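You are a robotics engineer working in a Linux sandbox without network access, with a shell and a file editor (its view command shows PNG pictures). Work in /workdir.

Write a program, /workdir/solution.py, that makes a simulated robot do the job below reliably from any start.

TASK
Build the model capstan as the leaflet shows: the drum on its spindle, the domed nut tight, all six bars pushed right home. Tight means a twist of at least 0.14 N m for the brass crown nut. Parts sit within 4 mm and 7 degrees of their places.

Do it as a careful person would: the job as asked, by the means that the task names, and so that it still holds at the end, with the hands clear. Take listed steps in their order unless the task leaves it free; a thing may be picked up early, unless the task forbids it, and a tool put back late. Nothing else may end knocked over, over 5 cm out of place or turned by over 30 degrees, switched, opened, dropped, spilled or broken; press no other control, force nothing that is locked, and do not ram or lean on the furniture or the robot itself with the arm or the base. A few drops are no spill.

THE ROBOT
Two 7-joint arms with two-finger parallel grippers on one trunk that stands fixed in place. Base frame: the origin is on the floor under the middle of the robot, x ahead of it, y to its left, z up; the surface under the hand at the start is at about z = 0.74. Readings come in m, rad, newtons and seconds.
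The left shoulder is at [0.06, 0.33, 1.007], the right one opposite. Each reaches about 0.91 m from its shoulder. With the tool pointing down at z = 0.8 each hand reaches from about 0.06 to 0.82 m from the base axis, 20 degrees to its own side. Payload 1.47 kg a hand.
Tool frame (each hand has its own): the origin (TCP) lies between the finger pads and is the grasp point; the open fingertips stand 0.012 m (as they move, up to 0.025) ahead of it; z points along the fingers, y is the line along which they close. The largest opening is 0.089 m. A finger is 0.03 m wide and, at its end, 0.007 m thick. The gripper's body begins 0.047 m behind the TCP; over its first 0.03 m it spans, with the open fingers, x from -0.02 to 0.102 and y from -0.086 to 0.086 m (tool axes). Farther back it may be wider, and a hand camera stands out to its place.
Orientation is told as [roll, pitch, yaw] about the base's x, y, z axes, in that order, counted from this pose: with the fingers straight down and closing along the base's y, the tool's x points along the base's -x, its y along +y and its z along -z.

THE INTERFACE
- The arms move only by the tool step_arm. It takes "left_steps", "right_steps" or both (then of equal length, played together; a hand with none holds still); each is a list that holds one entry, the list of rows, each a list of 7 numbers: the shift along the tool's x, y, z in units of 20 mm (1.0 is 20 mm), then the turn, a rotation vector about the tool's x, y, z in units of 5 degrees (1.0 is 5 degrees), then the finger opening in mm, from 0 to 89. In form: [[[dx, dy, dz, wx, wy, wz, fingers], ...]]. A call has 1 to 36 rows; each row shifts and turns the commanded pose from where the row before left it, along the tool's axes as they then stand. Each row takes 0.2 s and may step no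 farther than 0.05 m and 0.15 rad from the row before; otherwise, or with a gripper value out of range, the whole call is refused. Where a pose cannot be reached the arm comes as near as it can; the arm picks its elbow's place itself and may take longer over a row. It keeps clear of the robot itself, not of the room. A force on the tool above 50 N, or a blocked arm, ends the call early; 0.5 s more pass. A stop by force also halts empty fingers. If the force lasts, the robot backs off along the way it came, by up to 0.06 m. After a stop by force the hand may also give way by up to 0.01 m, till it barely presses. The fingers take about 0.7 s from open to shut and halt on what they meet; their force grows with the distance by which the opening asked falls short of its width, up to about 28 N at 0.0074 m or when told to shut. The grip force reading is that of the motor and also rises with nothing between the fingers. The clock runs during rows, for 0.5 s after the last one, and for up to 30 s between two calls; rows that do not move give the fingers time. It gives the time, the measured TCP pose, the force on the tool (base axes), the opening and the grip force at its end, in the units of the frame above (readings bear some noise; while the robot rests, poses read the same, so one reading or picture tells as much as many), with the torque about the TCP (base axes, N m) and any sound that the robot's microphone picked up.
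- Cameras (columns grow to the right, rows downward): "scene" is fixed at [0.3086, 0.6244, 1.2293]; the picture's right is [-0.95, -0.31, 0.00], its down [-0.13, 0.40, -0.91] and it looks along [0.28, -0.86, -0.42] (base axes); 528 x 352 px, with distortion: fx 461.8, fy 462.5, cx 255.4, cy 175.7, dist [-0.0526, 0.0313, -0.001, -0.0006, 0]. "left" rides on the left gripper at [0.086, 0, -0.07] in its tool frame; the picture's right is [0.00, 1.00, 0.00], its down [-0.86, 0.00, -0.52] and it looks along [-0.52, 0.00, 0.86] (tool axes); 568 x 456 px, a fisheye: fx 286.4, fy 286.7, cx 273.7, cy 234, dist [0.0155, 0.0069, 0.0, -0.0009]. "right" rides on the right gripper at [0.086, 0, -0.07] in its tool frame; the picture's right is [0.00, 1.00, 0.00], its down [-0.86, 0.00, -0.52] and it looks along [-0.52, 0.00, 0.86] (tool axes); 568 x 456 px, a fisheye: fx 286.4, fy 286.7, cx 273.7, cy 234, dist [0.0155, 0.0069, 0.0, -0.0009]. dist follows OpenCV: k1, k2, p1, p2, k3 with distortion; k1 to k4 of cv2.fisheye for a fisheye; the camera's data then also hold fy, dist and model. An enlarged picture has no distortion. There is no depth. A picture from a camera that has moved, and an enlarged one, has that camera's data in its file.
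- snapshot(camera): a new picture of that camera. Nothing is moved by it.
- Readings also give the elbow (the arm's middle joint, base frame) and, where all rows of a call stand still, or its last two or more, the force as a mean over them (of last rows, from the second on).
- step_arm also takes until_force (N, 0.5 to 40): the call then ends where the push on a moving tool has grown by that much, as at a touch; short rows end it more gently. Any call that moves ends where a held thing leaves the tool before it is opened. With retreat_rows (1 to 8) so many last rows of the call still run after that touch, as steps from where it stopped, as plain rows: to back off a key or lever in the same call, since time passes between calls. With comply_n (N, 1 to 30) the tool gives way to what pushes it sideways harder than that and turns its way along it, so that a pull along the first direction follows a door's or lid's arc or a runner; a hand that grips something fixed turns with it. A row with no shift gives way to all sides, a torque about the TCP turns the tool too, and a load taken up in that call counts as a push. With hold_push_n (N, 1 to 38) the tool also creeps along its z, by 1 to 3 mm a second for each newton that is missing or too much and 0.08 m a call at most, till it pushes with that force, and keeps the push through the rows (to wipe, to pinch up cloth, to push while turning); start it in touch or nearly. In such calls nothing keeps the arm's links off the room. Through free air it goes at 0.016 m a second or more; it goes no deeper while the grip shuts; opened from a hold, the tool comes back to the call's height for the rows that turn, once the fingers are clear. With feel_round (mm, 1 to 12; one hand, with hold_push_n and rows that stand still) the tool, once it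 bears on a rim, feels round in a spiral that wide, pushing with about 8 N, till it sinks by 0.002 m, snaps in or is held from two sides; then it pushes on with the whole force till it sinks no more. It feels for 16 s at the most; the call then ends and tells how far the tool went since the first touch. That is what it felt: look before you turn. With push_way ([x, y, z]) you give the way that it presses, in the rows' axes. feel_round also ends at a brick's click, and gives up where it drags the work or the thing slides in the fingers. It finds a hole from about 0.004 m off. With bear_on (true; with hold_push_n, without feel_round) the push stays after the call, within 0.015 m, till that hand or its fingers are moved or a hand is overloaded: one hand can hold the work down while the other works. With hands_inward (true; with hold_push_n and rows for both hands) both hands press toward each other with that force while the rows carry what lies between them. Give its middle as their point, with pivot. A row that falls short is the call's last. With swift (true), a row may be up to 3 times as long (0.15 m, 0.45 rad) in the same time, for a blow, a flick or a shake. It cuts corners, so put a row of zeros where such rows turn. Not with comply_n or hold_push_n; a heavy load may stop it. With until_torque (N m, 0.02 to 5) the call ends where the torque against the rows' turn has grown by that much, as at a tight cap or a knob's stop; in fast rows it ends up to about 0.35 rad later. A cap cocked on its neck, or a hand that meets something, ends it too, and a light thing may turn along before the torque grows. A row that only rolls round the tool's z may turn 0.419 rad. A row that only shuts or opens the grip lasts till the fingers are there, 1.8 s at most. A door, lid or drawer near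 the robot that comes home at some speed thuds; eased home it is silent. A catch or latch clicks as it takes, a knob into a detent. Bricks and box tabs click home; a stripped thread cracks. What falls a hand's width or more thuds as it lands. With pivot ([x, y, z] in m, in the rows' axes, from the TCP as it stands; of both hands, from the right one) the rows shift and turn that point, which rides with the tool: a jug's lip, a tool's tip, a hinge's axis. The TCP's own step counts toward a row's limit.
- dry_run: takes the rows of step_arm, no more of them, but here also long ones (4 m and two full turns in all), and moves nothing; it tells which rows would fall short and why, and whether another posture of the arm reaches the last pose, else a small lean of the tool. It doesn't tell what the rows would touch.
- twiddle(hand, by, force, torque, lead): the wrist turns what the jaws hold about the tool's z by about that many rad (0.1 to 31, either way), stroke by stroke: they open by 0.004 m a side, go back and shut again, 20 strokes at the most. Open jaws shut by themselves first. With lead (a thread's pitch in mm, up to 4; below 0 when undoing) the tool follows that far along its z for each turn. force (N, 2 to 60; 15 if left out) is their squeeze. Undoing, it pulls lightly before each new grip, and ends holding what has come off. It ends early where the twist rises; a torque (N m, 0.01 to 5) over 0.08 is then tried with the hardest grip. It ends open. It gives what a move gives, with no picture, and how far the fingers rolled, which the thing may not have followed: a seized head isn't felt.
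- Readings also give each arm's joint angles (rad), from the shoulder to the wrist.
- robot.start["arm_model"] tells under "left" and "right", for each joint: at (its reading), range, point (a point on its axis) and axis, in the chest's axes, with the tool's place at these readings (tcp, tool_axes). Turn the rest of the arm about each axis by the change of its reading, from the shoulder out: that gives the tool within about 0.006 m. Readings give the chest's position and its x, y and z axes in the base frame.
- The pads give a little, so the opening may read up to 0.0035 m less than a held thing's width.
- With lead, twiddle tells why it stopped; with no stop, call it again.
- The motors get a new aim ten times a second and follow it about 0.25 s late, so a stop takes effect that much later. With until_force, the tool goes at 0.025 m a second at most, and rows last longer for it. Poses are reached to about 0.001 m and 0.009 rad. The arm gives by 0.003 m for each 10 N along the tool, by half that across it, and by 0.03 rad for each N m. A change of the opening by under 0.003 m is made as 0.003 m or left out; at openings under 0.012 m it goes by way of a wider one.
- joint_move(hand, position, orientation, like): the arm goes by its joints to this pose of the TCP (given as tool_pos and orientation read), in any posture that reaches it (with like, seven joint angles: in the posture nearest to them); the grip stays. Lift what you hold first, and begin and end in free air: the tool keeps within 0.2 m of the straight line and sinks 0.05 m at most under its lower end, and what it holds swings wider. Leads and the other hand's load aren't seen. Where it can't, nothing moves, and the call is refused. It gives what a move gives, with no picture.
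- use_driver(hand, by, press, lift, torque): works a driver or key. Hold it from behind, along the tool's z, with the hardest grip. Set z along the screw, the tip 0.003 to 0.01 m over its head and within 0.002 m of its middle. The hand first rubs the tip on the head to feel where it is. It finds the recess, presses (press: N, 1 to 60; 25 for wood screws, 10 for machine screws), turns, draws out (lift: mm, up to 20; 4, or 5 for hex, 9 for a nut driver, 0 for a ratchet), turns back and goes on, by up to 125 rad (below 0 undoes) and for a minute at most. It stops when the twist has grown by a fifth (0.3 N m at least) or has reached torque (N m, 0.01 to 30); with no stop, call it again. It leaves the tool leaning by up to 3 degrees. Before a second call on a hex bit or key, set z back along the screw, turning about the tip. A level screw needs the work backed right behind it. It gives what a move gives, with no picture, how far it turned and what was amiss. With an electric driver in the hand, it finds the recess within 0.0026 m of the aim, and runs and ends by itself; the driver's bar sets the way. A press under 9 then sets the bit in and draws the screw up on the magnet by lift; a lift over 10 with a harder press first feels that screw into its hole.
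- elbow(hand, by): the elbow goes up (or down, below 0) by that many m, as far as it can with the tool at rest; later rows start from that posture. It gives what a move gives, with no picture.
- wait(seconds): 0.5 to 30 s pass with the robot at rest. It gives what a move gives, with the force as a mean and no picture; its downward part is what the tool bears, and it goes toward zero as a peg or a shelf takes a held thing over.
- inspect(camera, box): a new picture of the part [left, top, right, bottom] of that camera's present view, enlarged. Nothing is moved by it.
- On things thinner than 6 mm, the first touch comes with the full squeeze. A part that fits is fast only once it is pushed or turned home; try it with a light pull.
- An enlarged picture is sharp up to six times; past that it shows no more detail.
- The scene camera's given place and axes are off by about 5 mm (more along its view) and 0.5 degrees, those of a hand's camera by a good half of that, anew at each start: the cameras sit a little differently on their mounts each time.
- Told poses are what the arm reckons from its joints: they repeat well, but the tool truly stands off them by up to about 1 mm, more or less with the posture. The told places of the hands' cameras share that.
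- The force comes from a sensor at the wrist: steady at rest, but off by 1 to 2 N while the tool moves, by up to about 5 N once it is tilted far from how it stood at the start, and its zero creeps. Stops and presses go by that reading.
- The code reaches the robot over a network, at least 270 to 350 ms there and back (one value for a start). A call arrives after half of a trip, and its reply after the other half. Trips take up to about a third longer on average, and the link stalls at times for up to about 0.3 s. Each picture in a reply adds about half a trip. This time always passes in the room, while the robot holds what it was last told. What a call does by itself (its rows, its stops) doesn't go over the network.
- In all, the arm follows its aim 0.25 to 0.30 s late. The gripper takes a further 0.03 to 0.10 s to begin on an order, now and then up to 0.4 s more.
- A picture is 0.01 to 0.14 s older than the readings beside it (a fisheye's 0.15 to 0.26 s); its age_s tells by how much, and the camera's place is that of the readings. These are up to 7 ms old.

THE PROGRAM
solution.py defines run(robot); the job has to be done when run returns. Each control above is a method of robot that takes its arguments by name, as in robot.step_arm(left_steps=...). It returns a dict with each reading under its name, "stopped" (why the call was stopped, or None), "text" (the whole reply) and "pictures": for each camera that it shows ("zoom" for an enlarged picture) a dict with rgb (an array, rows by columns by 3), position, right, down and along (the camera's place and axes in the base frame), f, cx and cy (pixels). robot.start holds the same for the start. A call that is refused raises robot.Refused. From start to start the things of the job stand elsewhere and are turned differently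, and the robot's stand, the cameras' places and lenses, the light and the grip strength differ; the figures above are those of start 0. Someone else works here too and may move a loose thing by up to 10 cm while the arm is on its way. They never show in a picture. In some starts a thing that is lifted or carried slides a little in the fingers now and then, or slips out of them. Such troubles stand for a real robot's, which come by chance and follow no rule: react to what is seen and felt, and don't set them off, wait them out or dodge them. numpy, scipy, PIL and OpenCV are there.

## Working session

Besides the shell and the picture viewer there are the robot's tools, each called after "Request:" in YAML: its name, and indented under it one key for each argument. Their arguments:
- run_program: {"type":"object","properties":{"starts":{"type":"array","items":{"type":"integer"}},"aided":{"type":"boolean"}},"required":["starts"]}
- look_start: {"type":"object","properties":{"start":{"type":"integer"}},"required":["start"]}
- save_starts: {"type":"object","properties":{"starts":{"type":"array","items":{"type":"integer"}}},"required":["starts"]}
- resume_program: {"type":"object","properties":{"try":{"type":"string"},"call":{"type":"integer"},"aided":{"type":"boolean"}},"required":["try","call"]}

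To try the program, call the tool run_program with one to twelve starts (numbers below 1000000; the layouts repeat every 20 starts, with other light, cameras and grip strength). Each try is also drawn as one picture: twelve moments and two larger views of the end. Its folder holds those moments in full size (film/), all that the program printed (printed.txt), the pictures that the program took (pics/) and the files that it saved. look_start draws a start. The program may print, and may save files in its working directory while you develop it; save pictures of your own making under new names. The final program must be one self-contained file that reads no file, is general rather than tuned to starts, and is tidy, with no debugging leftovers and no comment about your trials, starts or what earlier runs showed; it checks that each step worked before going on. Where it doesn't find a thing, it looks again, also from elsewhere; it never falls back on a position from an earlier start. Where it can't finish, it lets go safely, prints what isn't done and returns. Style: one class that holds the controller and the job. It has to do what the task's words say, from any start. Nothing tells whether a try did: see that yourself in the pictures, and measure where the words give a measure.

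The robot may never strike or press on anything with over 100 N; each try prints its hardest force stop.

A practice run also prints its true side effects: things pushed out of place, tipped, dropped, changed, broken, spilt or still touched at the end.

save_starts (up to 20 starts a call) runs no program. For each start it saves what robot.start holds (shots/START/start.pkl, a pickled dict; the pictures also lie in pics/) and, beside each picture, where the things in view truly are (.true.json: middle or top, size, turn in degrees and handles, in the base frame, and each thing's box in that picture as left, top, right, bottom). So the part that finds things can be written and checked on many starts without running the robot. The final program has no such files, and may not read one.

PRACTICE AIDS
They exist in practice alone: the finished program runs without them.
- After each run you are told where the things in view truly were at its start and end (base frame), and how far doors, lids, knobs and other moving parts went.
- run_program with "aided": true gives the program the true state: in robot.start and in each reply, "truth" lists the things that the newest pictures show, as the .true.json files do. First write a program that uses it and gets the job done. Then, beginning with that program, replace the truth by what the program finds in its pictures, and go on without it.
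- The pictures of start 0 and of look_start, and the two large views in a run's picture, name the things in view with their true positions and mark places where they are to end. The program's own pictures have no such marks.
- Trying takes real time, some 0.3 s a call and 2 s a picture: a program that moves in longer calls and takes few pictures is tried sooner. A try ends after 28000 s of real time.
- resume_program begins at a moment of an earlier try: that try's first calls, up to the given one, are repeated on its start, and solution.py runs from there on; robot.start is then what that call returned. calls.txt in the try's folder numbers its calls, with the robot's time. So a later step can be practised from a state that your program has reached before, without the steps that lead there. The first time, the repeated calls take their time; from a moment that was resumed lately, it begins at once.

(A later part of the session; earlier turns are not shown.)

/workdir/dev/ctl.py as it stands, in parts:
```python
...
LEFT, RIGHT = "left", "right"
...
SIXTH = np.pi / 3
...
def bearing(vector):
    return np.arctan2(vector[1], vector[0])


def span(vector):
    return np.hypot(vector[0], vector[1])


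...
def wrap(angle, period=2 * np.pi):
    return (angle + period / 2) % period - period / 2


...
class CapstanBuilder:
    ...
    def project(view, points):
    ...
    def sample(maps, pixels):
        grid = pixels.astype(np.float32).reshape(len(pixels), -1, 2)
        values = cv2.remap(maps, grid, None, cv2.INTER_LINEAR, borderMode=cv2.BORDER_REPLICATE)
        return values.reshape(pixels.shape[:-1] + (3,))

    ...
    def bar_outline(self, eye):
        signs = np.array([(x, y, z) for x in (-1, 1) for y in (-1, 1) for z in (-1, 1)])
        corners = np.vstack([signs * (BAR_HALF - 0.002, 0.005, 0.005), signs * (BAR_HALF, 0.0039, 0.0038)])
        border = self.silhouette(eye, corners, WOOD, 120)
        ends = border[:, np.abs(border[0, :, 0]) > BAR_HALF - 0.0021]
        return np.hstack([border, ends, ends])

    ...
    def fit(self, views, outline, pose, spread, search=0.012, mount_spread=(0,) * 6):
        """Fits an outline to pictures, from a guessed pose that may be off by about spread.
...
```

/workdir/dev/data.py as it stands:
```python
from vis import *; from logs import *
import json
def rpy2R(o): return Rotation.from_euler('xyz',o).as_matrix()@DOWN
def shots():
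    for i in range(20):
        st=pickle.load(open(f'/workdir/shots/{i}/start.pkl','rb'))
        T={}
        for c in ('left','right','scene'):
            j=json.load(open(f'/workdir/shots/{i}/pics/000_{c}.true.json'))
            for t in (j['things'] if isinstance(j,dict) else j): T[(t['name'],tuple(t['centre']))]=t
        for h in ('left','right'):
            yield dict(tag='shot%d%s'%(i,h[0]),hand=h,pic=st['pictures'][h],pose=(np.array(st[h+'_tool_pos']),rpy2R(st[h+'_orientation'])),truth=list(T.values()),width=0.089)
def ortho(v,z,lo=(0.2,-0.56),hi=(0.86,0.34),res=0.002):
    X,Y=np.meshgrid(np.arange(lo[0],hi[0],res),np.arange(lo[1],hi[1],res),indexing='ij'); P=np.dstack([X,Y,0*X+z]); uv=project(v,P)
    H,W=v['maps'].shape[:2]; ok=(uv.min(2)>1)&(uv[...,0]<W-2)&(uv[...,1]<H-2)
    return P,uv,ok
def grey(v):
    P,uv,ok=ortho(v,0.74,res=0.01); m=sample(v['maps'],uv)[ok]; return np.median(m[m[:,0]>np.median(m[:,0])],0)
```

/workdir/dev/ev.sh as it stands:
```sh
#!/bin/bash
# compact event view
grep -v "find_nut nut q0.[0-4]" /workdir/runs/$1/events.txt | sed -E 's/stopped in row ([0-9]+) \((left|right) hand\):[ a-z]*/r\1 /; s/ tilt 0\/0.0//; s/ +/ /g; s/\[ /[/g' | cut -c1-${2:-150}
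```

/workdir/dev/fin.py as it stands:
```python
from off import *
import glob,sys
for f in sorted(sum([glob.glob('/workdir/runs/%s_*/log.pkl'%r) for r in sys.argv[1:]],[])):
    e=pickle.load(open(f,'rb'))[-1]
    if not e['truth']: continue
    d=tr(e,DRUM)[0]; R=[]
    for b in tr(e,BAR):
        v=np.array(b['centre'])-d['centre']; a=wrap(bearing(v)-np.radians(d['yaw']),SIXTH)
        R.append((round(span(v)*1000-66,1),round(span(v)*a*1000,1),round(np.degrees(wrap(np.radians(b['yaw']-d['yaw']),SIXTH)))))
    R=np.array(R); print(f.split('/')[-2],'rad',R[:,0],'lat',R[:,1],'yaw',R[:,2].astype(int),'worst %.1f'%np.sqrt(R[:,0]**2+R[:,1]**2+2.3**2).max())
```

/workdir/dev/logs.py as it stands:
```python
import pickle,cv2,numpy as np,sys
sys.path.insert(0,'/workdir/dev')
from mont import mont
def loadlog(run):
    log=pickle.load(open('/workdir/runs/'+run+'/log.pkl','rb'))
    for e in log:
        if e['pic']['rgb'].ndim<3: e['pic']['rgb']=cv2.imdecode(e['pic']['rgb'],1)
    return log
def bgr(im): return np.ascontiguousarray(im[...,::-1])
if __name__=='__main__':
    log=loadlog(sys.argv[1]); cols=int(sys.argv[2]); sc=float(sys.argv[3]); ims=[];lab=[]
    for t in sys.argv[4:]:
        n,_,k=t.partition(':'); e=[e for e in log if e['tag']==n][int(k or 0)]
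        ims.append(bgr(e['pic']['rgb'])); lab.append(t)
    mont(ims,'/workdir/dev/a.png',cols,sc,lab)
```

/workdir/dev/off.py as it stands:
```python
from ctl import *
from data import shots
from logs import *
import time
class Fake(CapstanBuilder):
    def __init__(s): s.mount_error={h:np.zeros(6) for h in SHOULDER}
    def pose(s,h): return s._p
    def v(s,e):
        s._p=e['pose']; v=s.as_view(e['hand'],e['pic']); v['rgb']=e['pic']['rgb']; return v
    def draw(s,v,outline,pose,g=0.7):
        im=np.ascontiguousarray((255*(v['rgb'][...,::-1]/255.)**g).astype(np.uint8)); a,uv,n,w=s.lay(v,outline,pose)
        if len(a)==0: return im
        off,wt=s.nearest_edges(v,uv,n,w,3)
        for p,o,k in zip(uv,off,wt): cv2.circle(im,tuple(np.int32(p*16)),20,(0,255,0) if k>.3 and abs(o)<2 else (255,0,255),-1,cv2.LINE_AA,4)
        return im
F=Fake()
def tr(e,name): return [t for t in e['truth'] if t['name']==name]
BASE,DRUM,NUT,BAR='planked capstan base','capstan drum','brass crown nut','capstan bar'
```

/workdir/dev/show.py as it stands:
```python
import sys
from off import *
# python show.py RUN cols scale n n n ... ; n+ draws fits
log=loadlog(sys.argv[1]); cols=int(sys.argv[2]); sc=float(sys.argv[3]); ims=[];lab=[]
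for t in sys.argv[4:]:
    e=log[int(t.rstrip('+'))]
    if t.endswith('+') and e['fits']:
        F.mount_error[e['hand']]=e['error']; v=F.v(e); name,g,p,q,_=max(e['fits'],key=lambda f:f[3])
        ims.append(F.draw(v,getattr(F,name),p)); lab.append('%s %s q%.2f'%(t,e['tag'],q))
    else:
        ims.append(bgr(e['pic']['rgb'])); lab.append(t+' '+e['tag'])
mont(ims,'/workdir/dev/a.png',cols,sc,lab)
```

```bash
cd /workdir/dev; python fin.py 025; grep -h -E "UNWOUND|PROBLEM" ../runs/025_*/events.txt | cut -c1-290; ./ev.sh 025_start129 | grep -B5 -A7 PROBLEM | cut -c1-140; ./ev.sh 025_start125 | grep BARS | tail -5;  ./ev.sh 025_start133 | grep BARS | tail -7
```

```text
025_start121 rad [0.2 0.6 0.3 0.9 0.2 0.3] lat [ 0.8  0.9  1.2  0.4  0.  -0.2] yaw [1 1 2 0 0 0] worst 2.6
025_start123 rad [-0.1  0.7  0.8  1.1 -0.4  0.2] lat [-0.3  2.5  0.7  2.3 -0.1  0.3] yaw [ 0  2  1  3 -1  0] worst 3.5
025_start125 rad [0.6 0.6 0.6 0.1 0.  0. ] lat [ 2.   1.5  1.5  2.8  1.2 -0.2] yaw [2 2 1 3 2 0] worst 3.6
025_start127 rad [ 0.2  0.3  0.9 -0.2  1.7  0.2] lat [1.1 1.4 0.7 2.  0.2 0.4] yaw [1 2 1 2 1 0] worst 3.1
025_start129 rad [ 1.1  1.1  0.3  0.6 -0.2 -0.1] lat [ 0.8  1.2 -0.4 -0.4  0.6  0.4] yaw [ 1  1 -1  1  1 -1] worst 2.8
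025_start130 rad [0.6 0.7 0.3 0.2 0.6 0.3] lat [ 1.   1.3  0.2 -0.   1.   0.2] yaw [2 2 1 1 1 0] worst 2.7
025_start132 rad [1.  1.1 0.6 0.2 0.9 0. ] lat [1.5 1.7 0.3 2.2 1.7 1.5] yaw [2 2 0 3 2 2] worst 3.2
025_start133 rad [ 1.7  0.7 -0.1  0.4 -0.7  0.5] lat [ 1.1  2.2  1.5  0.5  0.6 -0.2] yaw [1 2 3 1 0 0] worst 3.3
025_start134 rad [ 0.   0.7  0.7  1.  -0.1  0.4] lat [2.3 1.9 2.8 1.3 2.2 3.3] yaw [3 3 3 1 3 3] worst 4.0
025_start136 rad [ 0.8  0.5  0.9 -0.2  1.2  1. ] lat [-1.1 -1.  -1.7 -0.9  0.9  0.3] yaw [ 0 -1 -1 -2  1  0] worst 3.0
025_start138 rad [ 0.6 -0.5  3.2  1.2  0.1  0.7] lat [ 0.4  1.5 -0.2  2.6  1.6 -0.3] yaw [1 2 0 2 2 0] worst 3.9
025_start139 rad [ 1.2 -0.2  1.2 -0.2  0.5  0.2] lat [ 0.4  0.7 -0.7 -2.   0.8 -0.1] yaw [ 0  0 -1 -2  1  0] worst 3.1
 668.9 PROBLEM it found no way there; nothing moved ['mount_bars', 'insert_bar', 'sight_base', 'unwind', 'unwind', 'take_posture', 'call', '_answer'] [0.551, -0.3201, 1.0002] [0.006, 0.002, 1.567] [1.841, -0.342, -1.658, 1.866, -0.36, 1.271, 1.864] 
 687.5 UNWOUND right [2.197, -0.452, -1.948, 1.983, -0.489, 1.038, 2.431]
 627.4 UNWOUND right [2.393, -0.503, -1.59, 2.169, -0.588, 1.051, 2.135]
  36.8 PROBLEM the part slipped out of the fingers ['mount_drum', 'sight_base', 'travel', 'go', 'follow'] [0.5186, 0.1624, 0.9303] [-0.004, -0.502, 0.203] [0.464, -0.105, -0.054, 2.416, -0.632, 0.49, -2.021] 
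 126.3 PROBLEM the part slipped out of the fingers ['mount_nut', 'place_nut', 'sight_base', 'travel', 'go', 'follow'] [0.4195, -0.0346, 0.8871] [0.003, -0.003, 2.688] [0.079, 0.106, 0.62, 2.178, -0.079, 0.881, 1.199] 
 129.2 PROBLEM the fingers met something on their way in ['mount_nut', 'place_nut', 'pick', 'grip', 'straddle'] [0.5646, -0.0534, 0.7684] [0.003, 0.005, -2.99] [0.363, 0.618, 0.157, 1.792, -0.143, 0.738, 0.445] 
 543.2 PROBLEM it found no way there; nothing moved ['mount_bars', 'insert_bar', 'sight_base', 'unwind', 'unwind', 'take_posture', 'call', '_answer'] [0.5499, -0.32, 0.9995] [0.002, -0.002, 1.567] [1.822, -0.346, -1.639, 1.874, -0.361, 1.264, 1.866] 
 561.7 UNWOUND right [1.833, -0.227, -1.6, 2.225, -0.286, 0.929, 2.206]
 808.6 UNWOUND right [1.356, 0.555, -1.009, 1.628, 0.169, 1.197, 1.511]
  25.1 PROBLEM the part is no longer where it was seen ['mount_drum', 'close_up'] [0.6099, 0.1749, 0.868] [0.0, -0.503, 0.311] [0.674, 0.284, -0.37, 2.155, -0.569, 0.365, -1.995] 2.34 times; it has an f, cx and cy of its own
 689.3 PROBLEM it found no way there; nothing moved ['mount_bars', 'insert_bar', 'sight_base', 'unwind', 'unwind', 'take_posture', 'call', '_answer'] [0.5504, -0.3194, 0.9989] [0.005, 0.002, 1.576] [1.897, -0.215, -1.778, 1.88, -0.223, 1.23, 1.756] 
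 707.5 UNWOUND right [1.878, -0.199, -1.805, 2.182, -0.239, 0.927, 1.892]
 580.3 UNWOUND right [2.423, -0.717, -1.854, 1.824, -0.742, 1.199, 2.196]
 680.2 PROBLEM it found no way there; nothing moved ['mount_bars', 'insert_bar', 'sight_base', 'unwind', 'unwind', 'take_posture', 'call', '_answer'] [0.5496, -0.3208, 0.9997] [-0.005, 0.0, 1.574] [1.796, -0.374, -1.602, 1.883, -0.393, 1.264, 1.881] 
 698.8 UNWOUND right [2.417, -0.719, -2.105, 1.593, -0.649, 1.215, 2.363]
 112.3 #22 nut_height dome q0.02 [0.6903 -0.0257 0.8476] err [-18.1 -128. -107.8] 
 112.3 #24 find_nut nut q0.96 [0.5633 -0.0536 0.7402] err [-0.4 0.6 -0.2] 
 112.3 shine 1.08
 120.7 #25 close_up nut q0.88 [0.5648 -0.054 0.74 ] err [0.8 0.1 -0. ] 
 129.2 > touch r8 [0.5646, -0.0534, 0.7684] [-0.1, -0.3, -0.4]
 129.2 PROBLEM the fingers met something on their way in ['mount_nut', 'place_nut', 'pick', 'grip', 'straddle'] [0.5646, -0.0534, 0.7684] [0
 138.5 #26 sight_base capstan q0.84 [0.6907 -0.0251 0.7693] err [0.2 -0.7 -0.3] 
 138.5 #27 nut_height dome q0.00 [0.6907 -0.0251 0.849 ] err [-18. -127.9 -109.9] 
 138.5 #29 find_nut nut q0.95 [0.5632 -0.0534 0.7403] err [-0.7 0.7 -0.3] 
 138.5 shine 1.16
 147.1 #30 close_up nut q0.87 [0.5637 -0.054 0.7401] err [-0.3 -0. -0.1] 
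 164.0 #31 sight_base capstan q0.73 [0.6909 -0.025 0.7691] err [0. -0.9 -0.1] 
 164.0 #32 sight_held nut q0.79 [0.6903 -0.0272 0.8767] err [1.2 -0.2 -0.7] tilt 0/0.3 
 729.0 BARS -10:1.1/-2.1 50:1.3/1.0 110:1.0/-1.7 170:0.9/-1.8 -130:0.3/-1.7 -70:0.7/-1.9 J 0.19 planks 91 derr 0.7 perr -0.5
 757.2 BARS -10:1.1/-0.6 50:1.3/0.9 110:1.0/-1.7 170:0.9/-1.7 -130:0.3/-1.5 -70:0.6/-1.8 J 0.148 planks 91 derr 0.8 perr -0.5
 781.8 BARS -10:1.1/-0.6 50:1.5/1.1 110:1.1/-1.0 170:1.1/-1.9 -130:0.3/-1.5 -70:0.5/-1.8 J 0.168 planks 91 derr 0.6 perr -0.5
 809.8 BARS -10:1.2/-0.5 50:1.6/1.2 110:1.1/-0.7 170:1.0/-0.5 -130:0.2/-1.3 -70:0.6/-1.7 J 0.112 planks 91 derr 0.8 perr -0.5
 833.6 BARS -10:1.0/-0.5 50:1.3/1.0 110:1.1/-0.9 170:1.1/-0.6 -130:0.4/-1.3 -70:0.5/0.6 J 0.122 planks 91 derr 0.8 perr -0.5
 784.4 BARS -10:0.8/0.4 50:3.5/2.3 110:1.4/-1.6 170:0.9/-1.4 -130:1.7/-0.9 -70:0.5/-1.3 J -0.482 planks 15 derr 1.8 perr -0.1
 815.7 BARS -9:1.1/-0.3 51:3.1/0.9 111:1.8/-1.8 171:1.1/-1.6 -129:2.0/-1.2 -69:0.5/-1.8 J -0.456 planks 15 derr 1.1 perr -0.1
 841.0 BARS -9:1.0/-0.2 51:2.8/1.0 111:1.6/-1.9 171:1.1/-1.7 -129:2.2/-1.3 -69:0.5/-1.8 J -0.468 planks 15 derr 1.1 perr -0.1
 872.7 BARS -8:1.0/-0.7 52:1.7/0.7 112:1.6/-2.2 172:1.1/-2.0 -128:1.7/1.4 -68:0.4/-2.0 J -0.443 planks 15 derr 0.7 perr -0.1
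 897.6 BARS -8:1.1/-0.8 52:1.9/0.5 112:1.6/-2.1 172:1.1/-2.3 -128:1.6/1.3 -68:0.5/-2.3 J -0.464 planks 15 derr 0.5 perr -0.1
 925.5 BARS -8:1.0/-0.4 52:2.1/0.9 112:1.7/-1.5 172:1.2/0.3 -128:1.6/2.0 -68:0.5/-1.7 J -0.443 planks 15 derr 1.0 perr -0.1
 958.7 BARS -7:1.0/0.1 53:2.5/1.3 113:1.7/-1.2 173:1.2/0.5 -127:2.6/1.8 -67:0.5/-1.4 J -0.483 planks 15 derr 1.3 perr -0.1
```

```bash
cd /workdir/dev; ./ev.sh 025_start138 | sed -n '/^ *698/,$p' | grep -v "sight_base" | cut -c1-135; ./ev.sh 025_start134 | grep BARS | cut -c1-135; for r in 123 125 130 138; do ./ev.sh 025_start$r 250| grep BARS | sed -E 's/.* J (\S+) .*/\1/' | tr '\n' ' '; echo; done
```

```text
 698.8 UNWOUND right [2.417, -0.719, -2.105, 1.593, -0.649, 1.215, 2.363]
 703.7 BARS 24:2.8/3.8 144:0.9/-3.0 -156:1.0/-2.7 -96:0.5/-0.5 -36:0.1/1.5 J 0.354 planks 131 derr 0.6 perr 0.2
 716.2 #77 close_up bar q0.94 [0.6473 -0.3006 0.7578] err [0.5 -0.5 -0.8] tilt 0/0.2 
 733.3 socket q0.78 err 0.3
 737.4 #79 sight_held bar q0.76 [0.608 -0.1156 0.8347] err [0.5 0.2 -1.7] tilt 0/0.4 
 737.4 held [1. 0. 13.4] slid [0.5 0. -1. ] [-0. -0.1 0.1]
 747.5 > touch r15 [0.5801, -0.0646, 0.8469] [1.4, -1.0, -1.1]
 757.2 > touch r4 [0.5297, -0.0686, 0.8466] [0.7, -0.6, -0.9]
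 757.2 pushed 1.1
 765.5 BARS -22:2.7/1.4 38:0.8/0.8 98:1.0/-3.2 158:1.1/-3.3 -142:0.9/-3.1 -82:0.2/-3.2 J 0.176 planks 131 derr -0.3 perr 0.2
 782.4 > touch r4 [0.4872, -0.0189, 0.8452] [1.1, 0.0, -0.9]
 782.4 pushed 0.9
 791.3 BARS -21:2.2/0.9 39:0.8/1.7 99:1.1/-2.2 159:1.1/-2.1 -141:1.0/-2.0 -81:0.5/-2.4 J 0.133 planks 131 derr 0.1 perr 0.2
 823.3 BARS -21:2.3/1.1 39:0.7/1.4 99:0.9/-2.0 159:0.9/-2.1 -141:0.9/-2.0 -81:0.4/-2.4 J 0.04 planks 131 derr 0.2 perr 0.2
 846.4 BARS -21:2.1/1.3 39:0.6/1.6 99:0.9/-0.1 159:1.0/-1.9 -141:0.9/-1.7 -81:0.3/-2.2 J 0.038 planks 131 derr 0.3 perr 0.2
 873.4 BARS -21:2.1/0.7 39:0.8/1.1 99:1.1/-0.4 159:1.1/-1.3 -141:0.9/-2.0 -81:0.2/-2.6 J 0.019 planks 131 derr -0.1 perr 0.2
 905.1 BARS -22:2.1/0.9 38:0.7/1.2 98:1.1/-0.4 158:1.1/-1.4 -142:1.0/-0.4 -82:0.3/-2.5 J 0.002 planks 131 derr 0.9 perr 0.2
 928.5 BARS -22:2.2/0.3 38:0.8/0.6 98:1.0/-0.9 158:1.0/-2.0 -142:1.0/-1.1 -82:0.5/-2.0 J 0.01 planks 131 derr 0.3 perr 0.2
 355.6 BARS J 0.089 planks 89 
 411.0 BARS 21:0.6/0.7 J 0.051 planks 89 derr 0.5 perr -0.3
 466.0 BARS 20:0.5/0.7 -40:0.8/-0.9 J -0.112 planks 89 derr 1.0 perr -0.3
 519.4 BARS 20:0.3/-0.1 -100:0.9/-1.3 -40:0.8/-1.4 J -0.384 planks 89 derr 0.4 perr -0.3
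 596.6 BARS 20:0.5/0.7 -160:0.7/-1.5 -100:1.1/-1.4 -40:0.7/-1.5 J -0.55 planks 89 derr 0.6 perr -0.3
 658.4 BARS 19:0.3/-0.7 139:1.0/-0.4 -161:0.8/-0.5 -101:0.9/-0.3 -41:0.5/-0.6 J -0.897 planks 89 derr 1.6 perr -0.3
 711.5 BARS 19:0.3/-0.8 139:0.9/-0.6 -161:0.7/-0.8 -101:0.8/-0.6 -41:0.6/-0.8 J 0.22 planks 89 derr 1.4 perr -0.3
 767.2 BARS 4:0.3/-1.3 64:0.6/1.0 124:0.8/-1.2 -176:1.9/-1.2 -116:0.9/-1.0 -56:0.5/-1.1 J 0.169 planks 89 derr 1.2 perr -0.3
-0.003 -0.086 -0.243 -0.372 -0.625 -0.925 0.311 0.251 0.23 0.218 0.216 0.138 0.127 
0.195 0.04 -0.134 -0.389 -0.915 0.36 0.19 0.148 0.168 0.112 0.122 
0.237 0.026 -0.178 -0.433 0.613 0.367 0.157 -0.033 -0.023 -0.073 -0.464 -0.478 -0.489 
-0.03 -0.188 -0.316 -0.475 -0.714 -0.908 0.354 0.176 0.133 0.04 0.038 0.019 0.002 0.01 
```

```bash
cd /workdir/dev; ./ev.sh 025_start138 | sed -n '/^ *580.3/,/^ *703.7/p' | cut -c1-135; python - <<'E'
from off import *
L=loadlog('025_start138')
for i,e in enumerate(L):
    if e['clock']>600 and e['clock']<800 and e['truth'] and tr(e,DRUM):
        d=tr(e,DRUM)[0]
        b=[b for b in tr(e,BAR) if b['centre'][2]>0.8]
        print(i,round(e['clock']),d['centre'],d['yaw'],d['tilt'],[(round(span(np.array(x['centre'])-d['centre'])*1000-66,1),x['yaw'],x['tilt'],x['centre'][2]) for x in b if span(np.array(x['centre'])-d['centre'])>0.0675])
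E
```

```text
66 613 [0.55, -0.007, 0.807] -5.0 0 [(np.float64(16.9), -67.0, 1, 0.885)]
67 617 [0.55, -0.007, 0.807] -5.0 0 [(np.float64(56.2), -66.0, 1, 0.834)]
68 645 [0.55, -0.007, 0.807] -63.0 0 [(np.float64(3.6), -126.0, 3, 0.829)]
69 645 [0.55, -0.007, 0.807] -63.0 0 [(np.float64(3.6), -126.0, 3, 0.829)]
70 645 [0.55, -0.007, 0.807] -63.0 0 [(np.float64(3.6), -126.0, 3, 0.829)]
71 653 [0.55, -0.007, 0.807] -63.0 0 [(np.float64(3.6), -126.0, 3, 0.829)]
72 658 [0.55, -0.007, 0.807] -63.0 0 [(np.float64(3.6), -126.0, 3, 0.829)]
73 704 [0.55, -0.007, 0.807] -63.0 0 [(np.float64(3.6), -126.0, 3, 0.829)]
74 704 [0.55, -0.007, 0.807] -63.0 0 [(np.float64(3.6), -126.0, 3, 0.829)]
75 704 [0.55, -0.007, 0.807] -63.0 0 [(np.float64(3.6), -126.0, 3, 0.829)]
76 711 [0.55, -0.007, 0.807] -63.0 0 [(np.float64(3.6), -126.0, 3, 0.829)]
77 716 [0.55, -0.007, 0.807] -63.0 0 [(np.float64(3.6), -126.0, 3, 0.829)]
78 733 [0.55, -0.007, 0.807] -63.0 0 [(np.float64(3.6), -126.0, 3, 0.829), (np.float64(14.2), -67.0, 0, 0.885)]
79 737 [0.55, -0.007, 0.807] -63.0 0 [(np.float64(3.6), -126.0, 3, 0.829), (np.float64(56.6), -63.0, 0, 0.833)]
80 766 [0.551, -0.006, 0.807] -108.0 0 [(np.float64(4.4), -169.0, 4, 0.829)]
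81 766 [0.551, -0.006, 0.807] -108.0 0 [(np.float64(4.4), -169.0, 4, 0.829)]
82 791 [0.551, -0.006, 0.807] -108.0 0 [(np.float64(3.4), -168.0, 3, 0.83)]
83 791 [0.551, -0.006, 0.807] -108.0 0 [(np.float64(3.4), -168.0, 3, 0.83)]
```

```bash
cd /workdir/dev; ./ev.sh 025_start138 | awk '$1>570 && $1<705' | cut -c1-135; python show.py 025_start138 3 0.9 69 81 83; python - <<'E'
from off import *
L=loadlog('025_start138')
for i in (69,81,83): print([(round(x[3],2),x[2][0].round(4)) for x in L[i]['fits']])
E
```

```text
 575.7 > touch r4 [0.5108, -0.0601, 0.8472] [-0.1, -0.4, -0.8]
 575.7 pushed 0.2
 584.4 #61 sight_base top q0.99 [0.5499 -0.007 0.7692] err [0. 0.1 -0.2] 
 584.4 BARS 22:0.8/1.6 -158:1.1/-2.2 -98:0.4/-2.2 -38:0.3/-0.2 J -0.714 planks 131 derr -0.0 perr 0.2
 596.7 #65 close_up bar q0.94 [0.5293 -0.2572 0.7576] err [0.1 -0.3 -0.6] tilt 0/0.3 
 612.6 #66 sight_base capstan q0.83 [0.5503 -0.0071 0.7692] err [0.6 -1.2 -0.2] 
 612.6 socket q0.79 err -0.2
 616.6 #67 sight_held bar q0.62 [0.6009 -0.1172 0.8361] err [-0.8 -0.3 -2.1] tilt 1/1.5 
 616.6 held [-0.6 -0.3 13. ] slid [-0.9 -0.3 -1.9] [0. 1.2 -0.2]
 626.1 > touch r14 [0.5795, -0.0701, 0.8465] [0.3, 0.3, -1.5]
 635.9 > touch r4 [0.5109, -0.0635, 0.8467] [0.9, 0.7, -1.5]
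 635.9 pushed 0.9
 645.4 #68 sight_base top q1.00 [0.5504 -0.007 0.7692] err [0.3 -0.3 -0.1] 
 645.4 BARS 24:2.9/3.8 144:1.0/-3.0 -156:1.0/-2.6 -96:0.4/-0.6 -36:0.3/1.4 J -0.908 planks 131 derr 0.6 perr 0.2
 657.7 #72 close_up bar q0.94 [0.6473 -0.3005 0.7573] err [0.3 -0.5 -0.3] tilt 0/0.3 
 680.2 PROBLEM it found no way there; nothing moved ['mount_bars', 'insert_bar', 'sight_base', 'unwind', 'unwind', 'take_posture', 'cal
 687.7 > touch r9 [0.6464, -0.3009, 0.7717] [1.0, -0.2, -0.4]
 698.8 UNWOUND right [2.417, -0.719, -2.105, 1.593, -0.649, 1.215, 2.363]
 703.7 #73 sight_base top q1.00 [0.5505 -0.0072 0.7691] err [0.5 -0.3 -0. ] 
 703.7 BARS 24:2.8/3.8 144:0.9/-3.0 -156:1.0/-2.7 -96:0.5/-0.5 -36:0.1/1.5 J 0.354 planks 131 derr 0.6 perr 0.2
[(np.float64(1.0), array([ 0.5102, -0.0632,  0.8297])), (np.float64(0.0), array([ 0.5813, -0.0653,  0.8298])), (np.float64(0.99), array([ 0.6174, -0.0069,  0.8298])), (np.float64(1.0), array([0.584 , 0.051 , 0.8298])), (np.float64(1.0), array([0.5191, 0.0516, 0.8298])), (np.float64(1.0), array([ 0.4842, -0.0029,  0.8298]))]
[(np.float64(1.0), array([ 0.4835, -0.0191,  0.8297])), (np.float64(1.0), array([ 0.5294, -0.0696,  0.8298])), (np.float64(1.0), array([ 0.5981, -0.0543,  0.8298])), (np.float64(0.98), array([0.6161, 0.0104, 0.8297])), (np.float64(1.0), array([0.5691, 0.058 , 0.8298])), (np.float64(0.99), array([0.5045, 0.0409, 0.8298]))]
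[(np.float64(1.0), array([ 0.484 , -0.0198,  0.8297])), (np.float64(1.0), array([ 0.5287, -0.0695,  0.8298])), (np.float64(1.0), array([ 0.5975, -0.0548,  0.8297])), (np.float64(0.99), array([0.6161, 0.0097, 0.8297])), (np.float64(1.0), array([0.5696, 0.0579, 0.8298])), (np.float64(0.99), array([0.5046, 0.0413, 0.8298]))]
```

View /workdir/dev/a.png

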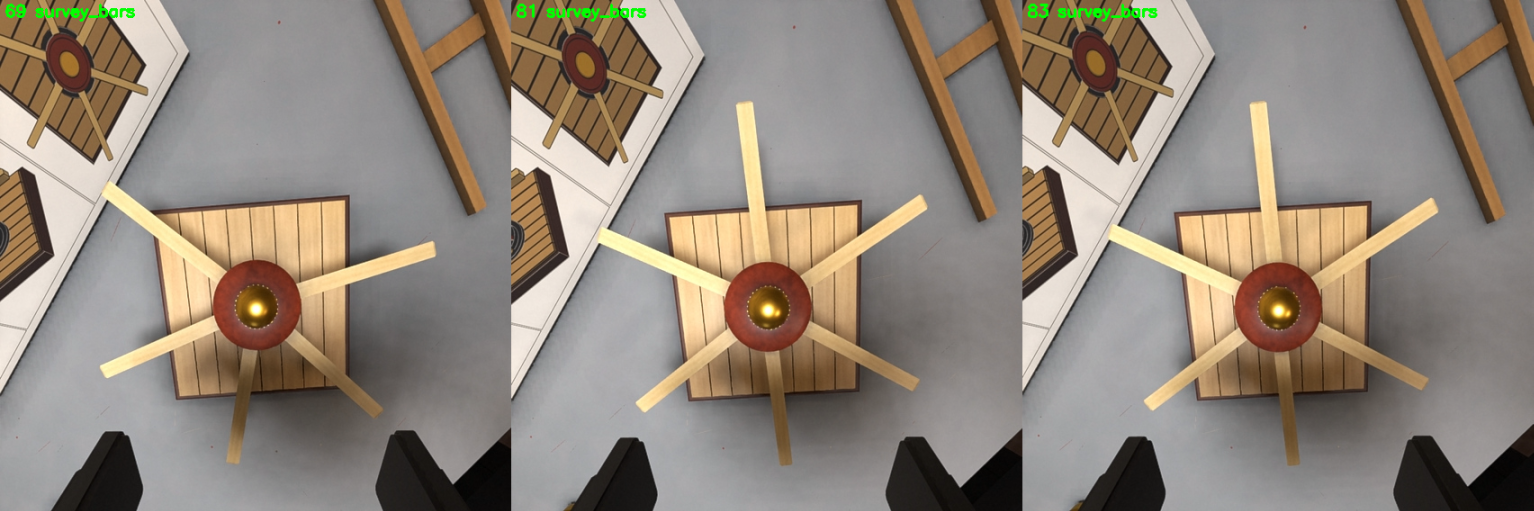

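```bash
cd /workdir/dev; cat > s4.py <<'E'
from off import *
import glob,sys,ctl
from multiprocessing import Pool
def variant(v,ax,guesses,xmax,prior):
    def outline(eye):
        b=F.bar_outline(eye); return b[:,b[0,:,0]<xmax]
    out=[]
    for g in guesses:
        (p,A),q,_=F.fit([v],outline,g,(0.005,0.003,0,0,0,prior),0.008); out.append((p,A,q))
    return out
def root_angle(v,ax,fits):
    # offsets of the bars close to the drum, in the magnified picture
    res=[]
    for p,A,q in fits:
        offs=np.arange(-0.002,0.00201,0.00005); xs=np.linspace(0.022,0.035,14)
        def grad(y):
            P=lambda d: p+np.stack(np.broadcast_arrays(xs[:,None],(y+offs+d)[None,:],0.005),-1)@A.T
            a,b=[F.sample(v['maps'],F.project(v,P(d))).mean(0) for d in (-0.0003,0.0003)]
            return np.linalg.norm((a-b)*(0.5,1,1),axis=1)
        sc=np.sqrt(grad(-0.005)*grad(0.005)); o=offs[np.argmax(sc)]
        near=p+A@(0.0285,o,0); far=p+A@(-0.038,0,0); d=(near-far)/np.linalg.norm(near-far)
        res.append(bearing(ax-(near+d*(0.046-0.0285))))
    return np.array(res)
def job(f):
    L=loadlog(f.split('/')[-2]); R=[]
    for i,e in enumerate(L):
        fs=[x for x in e['fits'] if x[0]=='bar_end_outline']
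        if len(fs)!=6 or min(x[3] for x in fs)<0.48: continue
        top=[x for x in L[i-1]['fits'] if x[0]=='top_outline'][-1]
        if top[3]<0.8 or len(R)>=4: continue
        ax=top[2][0]; d=tr(e,DRUM)[0]; F.mount_error[RIGHT]=e['error']; v=F.v(e); v0=F.v(L[i-1]); t=np.radians(d['yaw'])
        my=np.mean([wrap(np.radians(b['yaw'])-t,SIXTH) for b in tr(e,BAR)]); row=[my]
        for xmax,prior in ((-0.02,0.03),(-0.02,0.2),(0.0,0.2),(0.03,0.2)):
            o=variant(v,ax,[x[1] for x in fs],xmax,prior)
            drum=np.angle(sum(q**4*np.exp(6j*bearing(ax-p-0.046*A[:,0])) for p,A,q in o))/6
            row.append(wrap(drum-t,SIXTH))
            if (xmax,prior)==(-0.02,0.03): o0=o
        for vv in (v0,v):
            r=wrap(root_angle(vv,ax,o0)-t,SIXTH); row+=[np.median(r),np.mean(r)]
        R.append(row)
    return R
if __name__=='__main__':
    fs=sorted(sum([glob.glob('/workdir/runs/%s_*/log.pkl'%r) for r in sys.argv[1:]],[]))
    R=np.degrees(np.array(sum(Pool(6).map(job,fs),[])))
    print(len(R),'mean yaw sd',R[:,0].std(),R[:,0].mean())
    for k in range(1,R.shape[1]):
        c=np.polyfit(R[:,0],R[:,k],1); print(k,'rms %.2f max %.1f slope %.2f off %.2f'%(np.sqrt((R[:,k]**2).mean()),abs(R[:,k]).max(),*c))
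E
nproc; time python s4.py 019 020 025
```

```text
2
96 mean yaw sd 1.0906523043028769 0.8871527777777809
1 rms 0.83 max 2.3 slope 0.34 off 0.08
2 rms 0.92 max 2.6 slope 0.53 off -0.08
3 rms 0.50 max 1.6 slope 0.29 off -0.29
4 rms 0.51 max 1.8 slope 0.19 off -0.33
5 rms 0.40 max 1.1 slope 0.13 off 0.02
6 rms 0.44 max 1.6 slope 0.12 off 0.01
7 rms 0.44 max 1.3 slope 0.13 off -0.08
8 rms 0.43 max 1.0 slope 0.14 off -0.00
real	0m40.184s
user	0m50.265s
sys	0m3.048s
```

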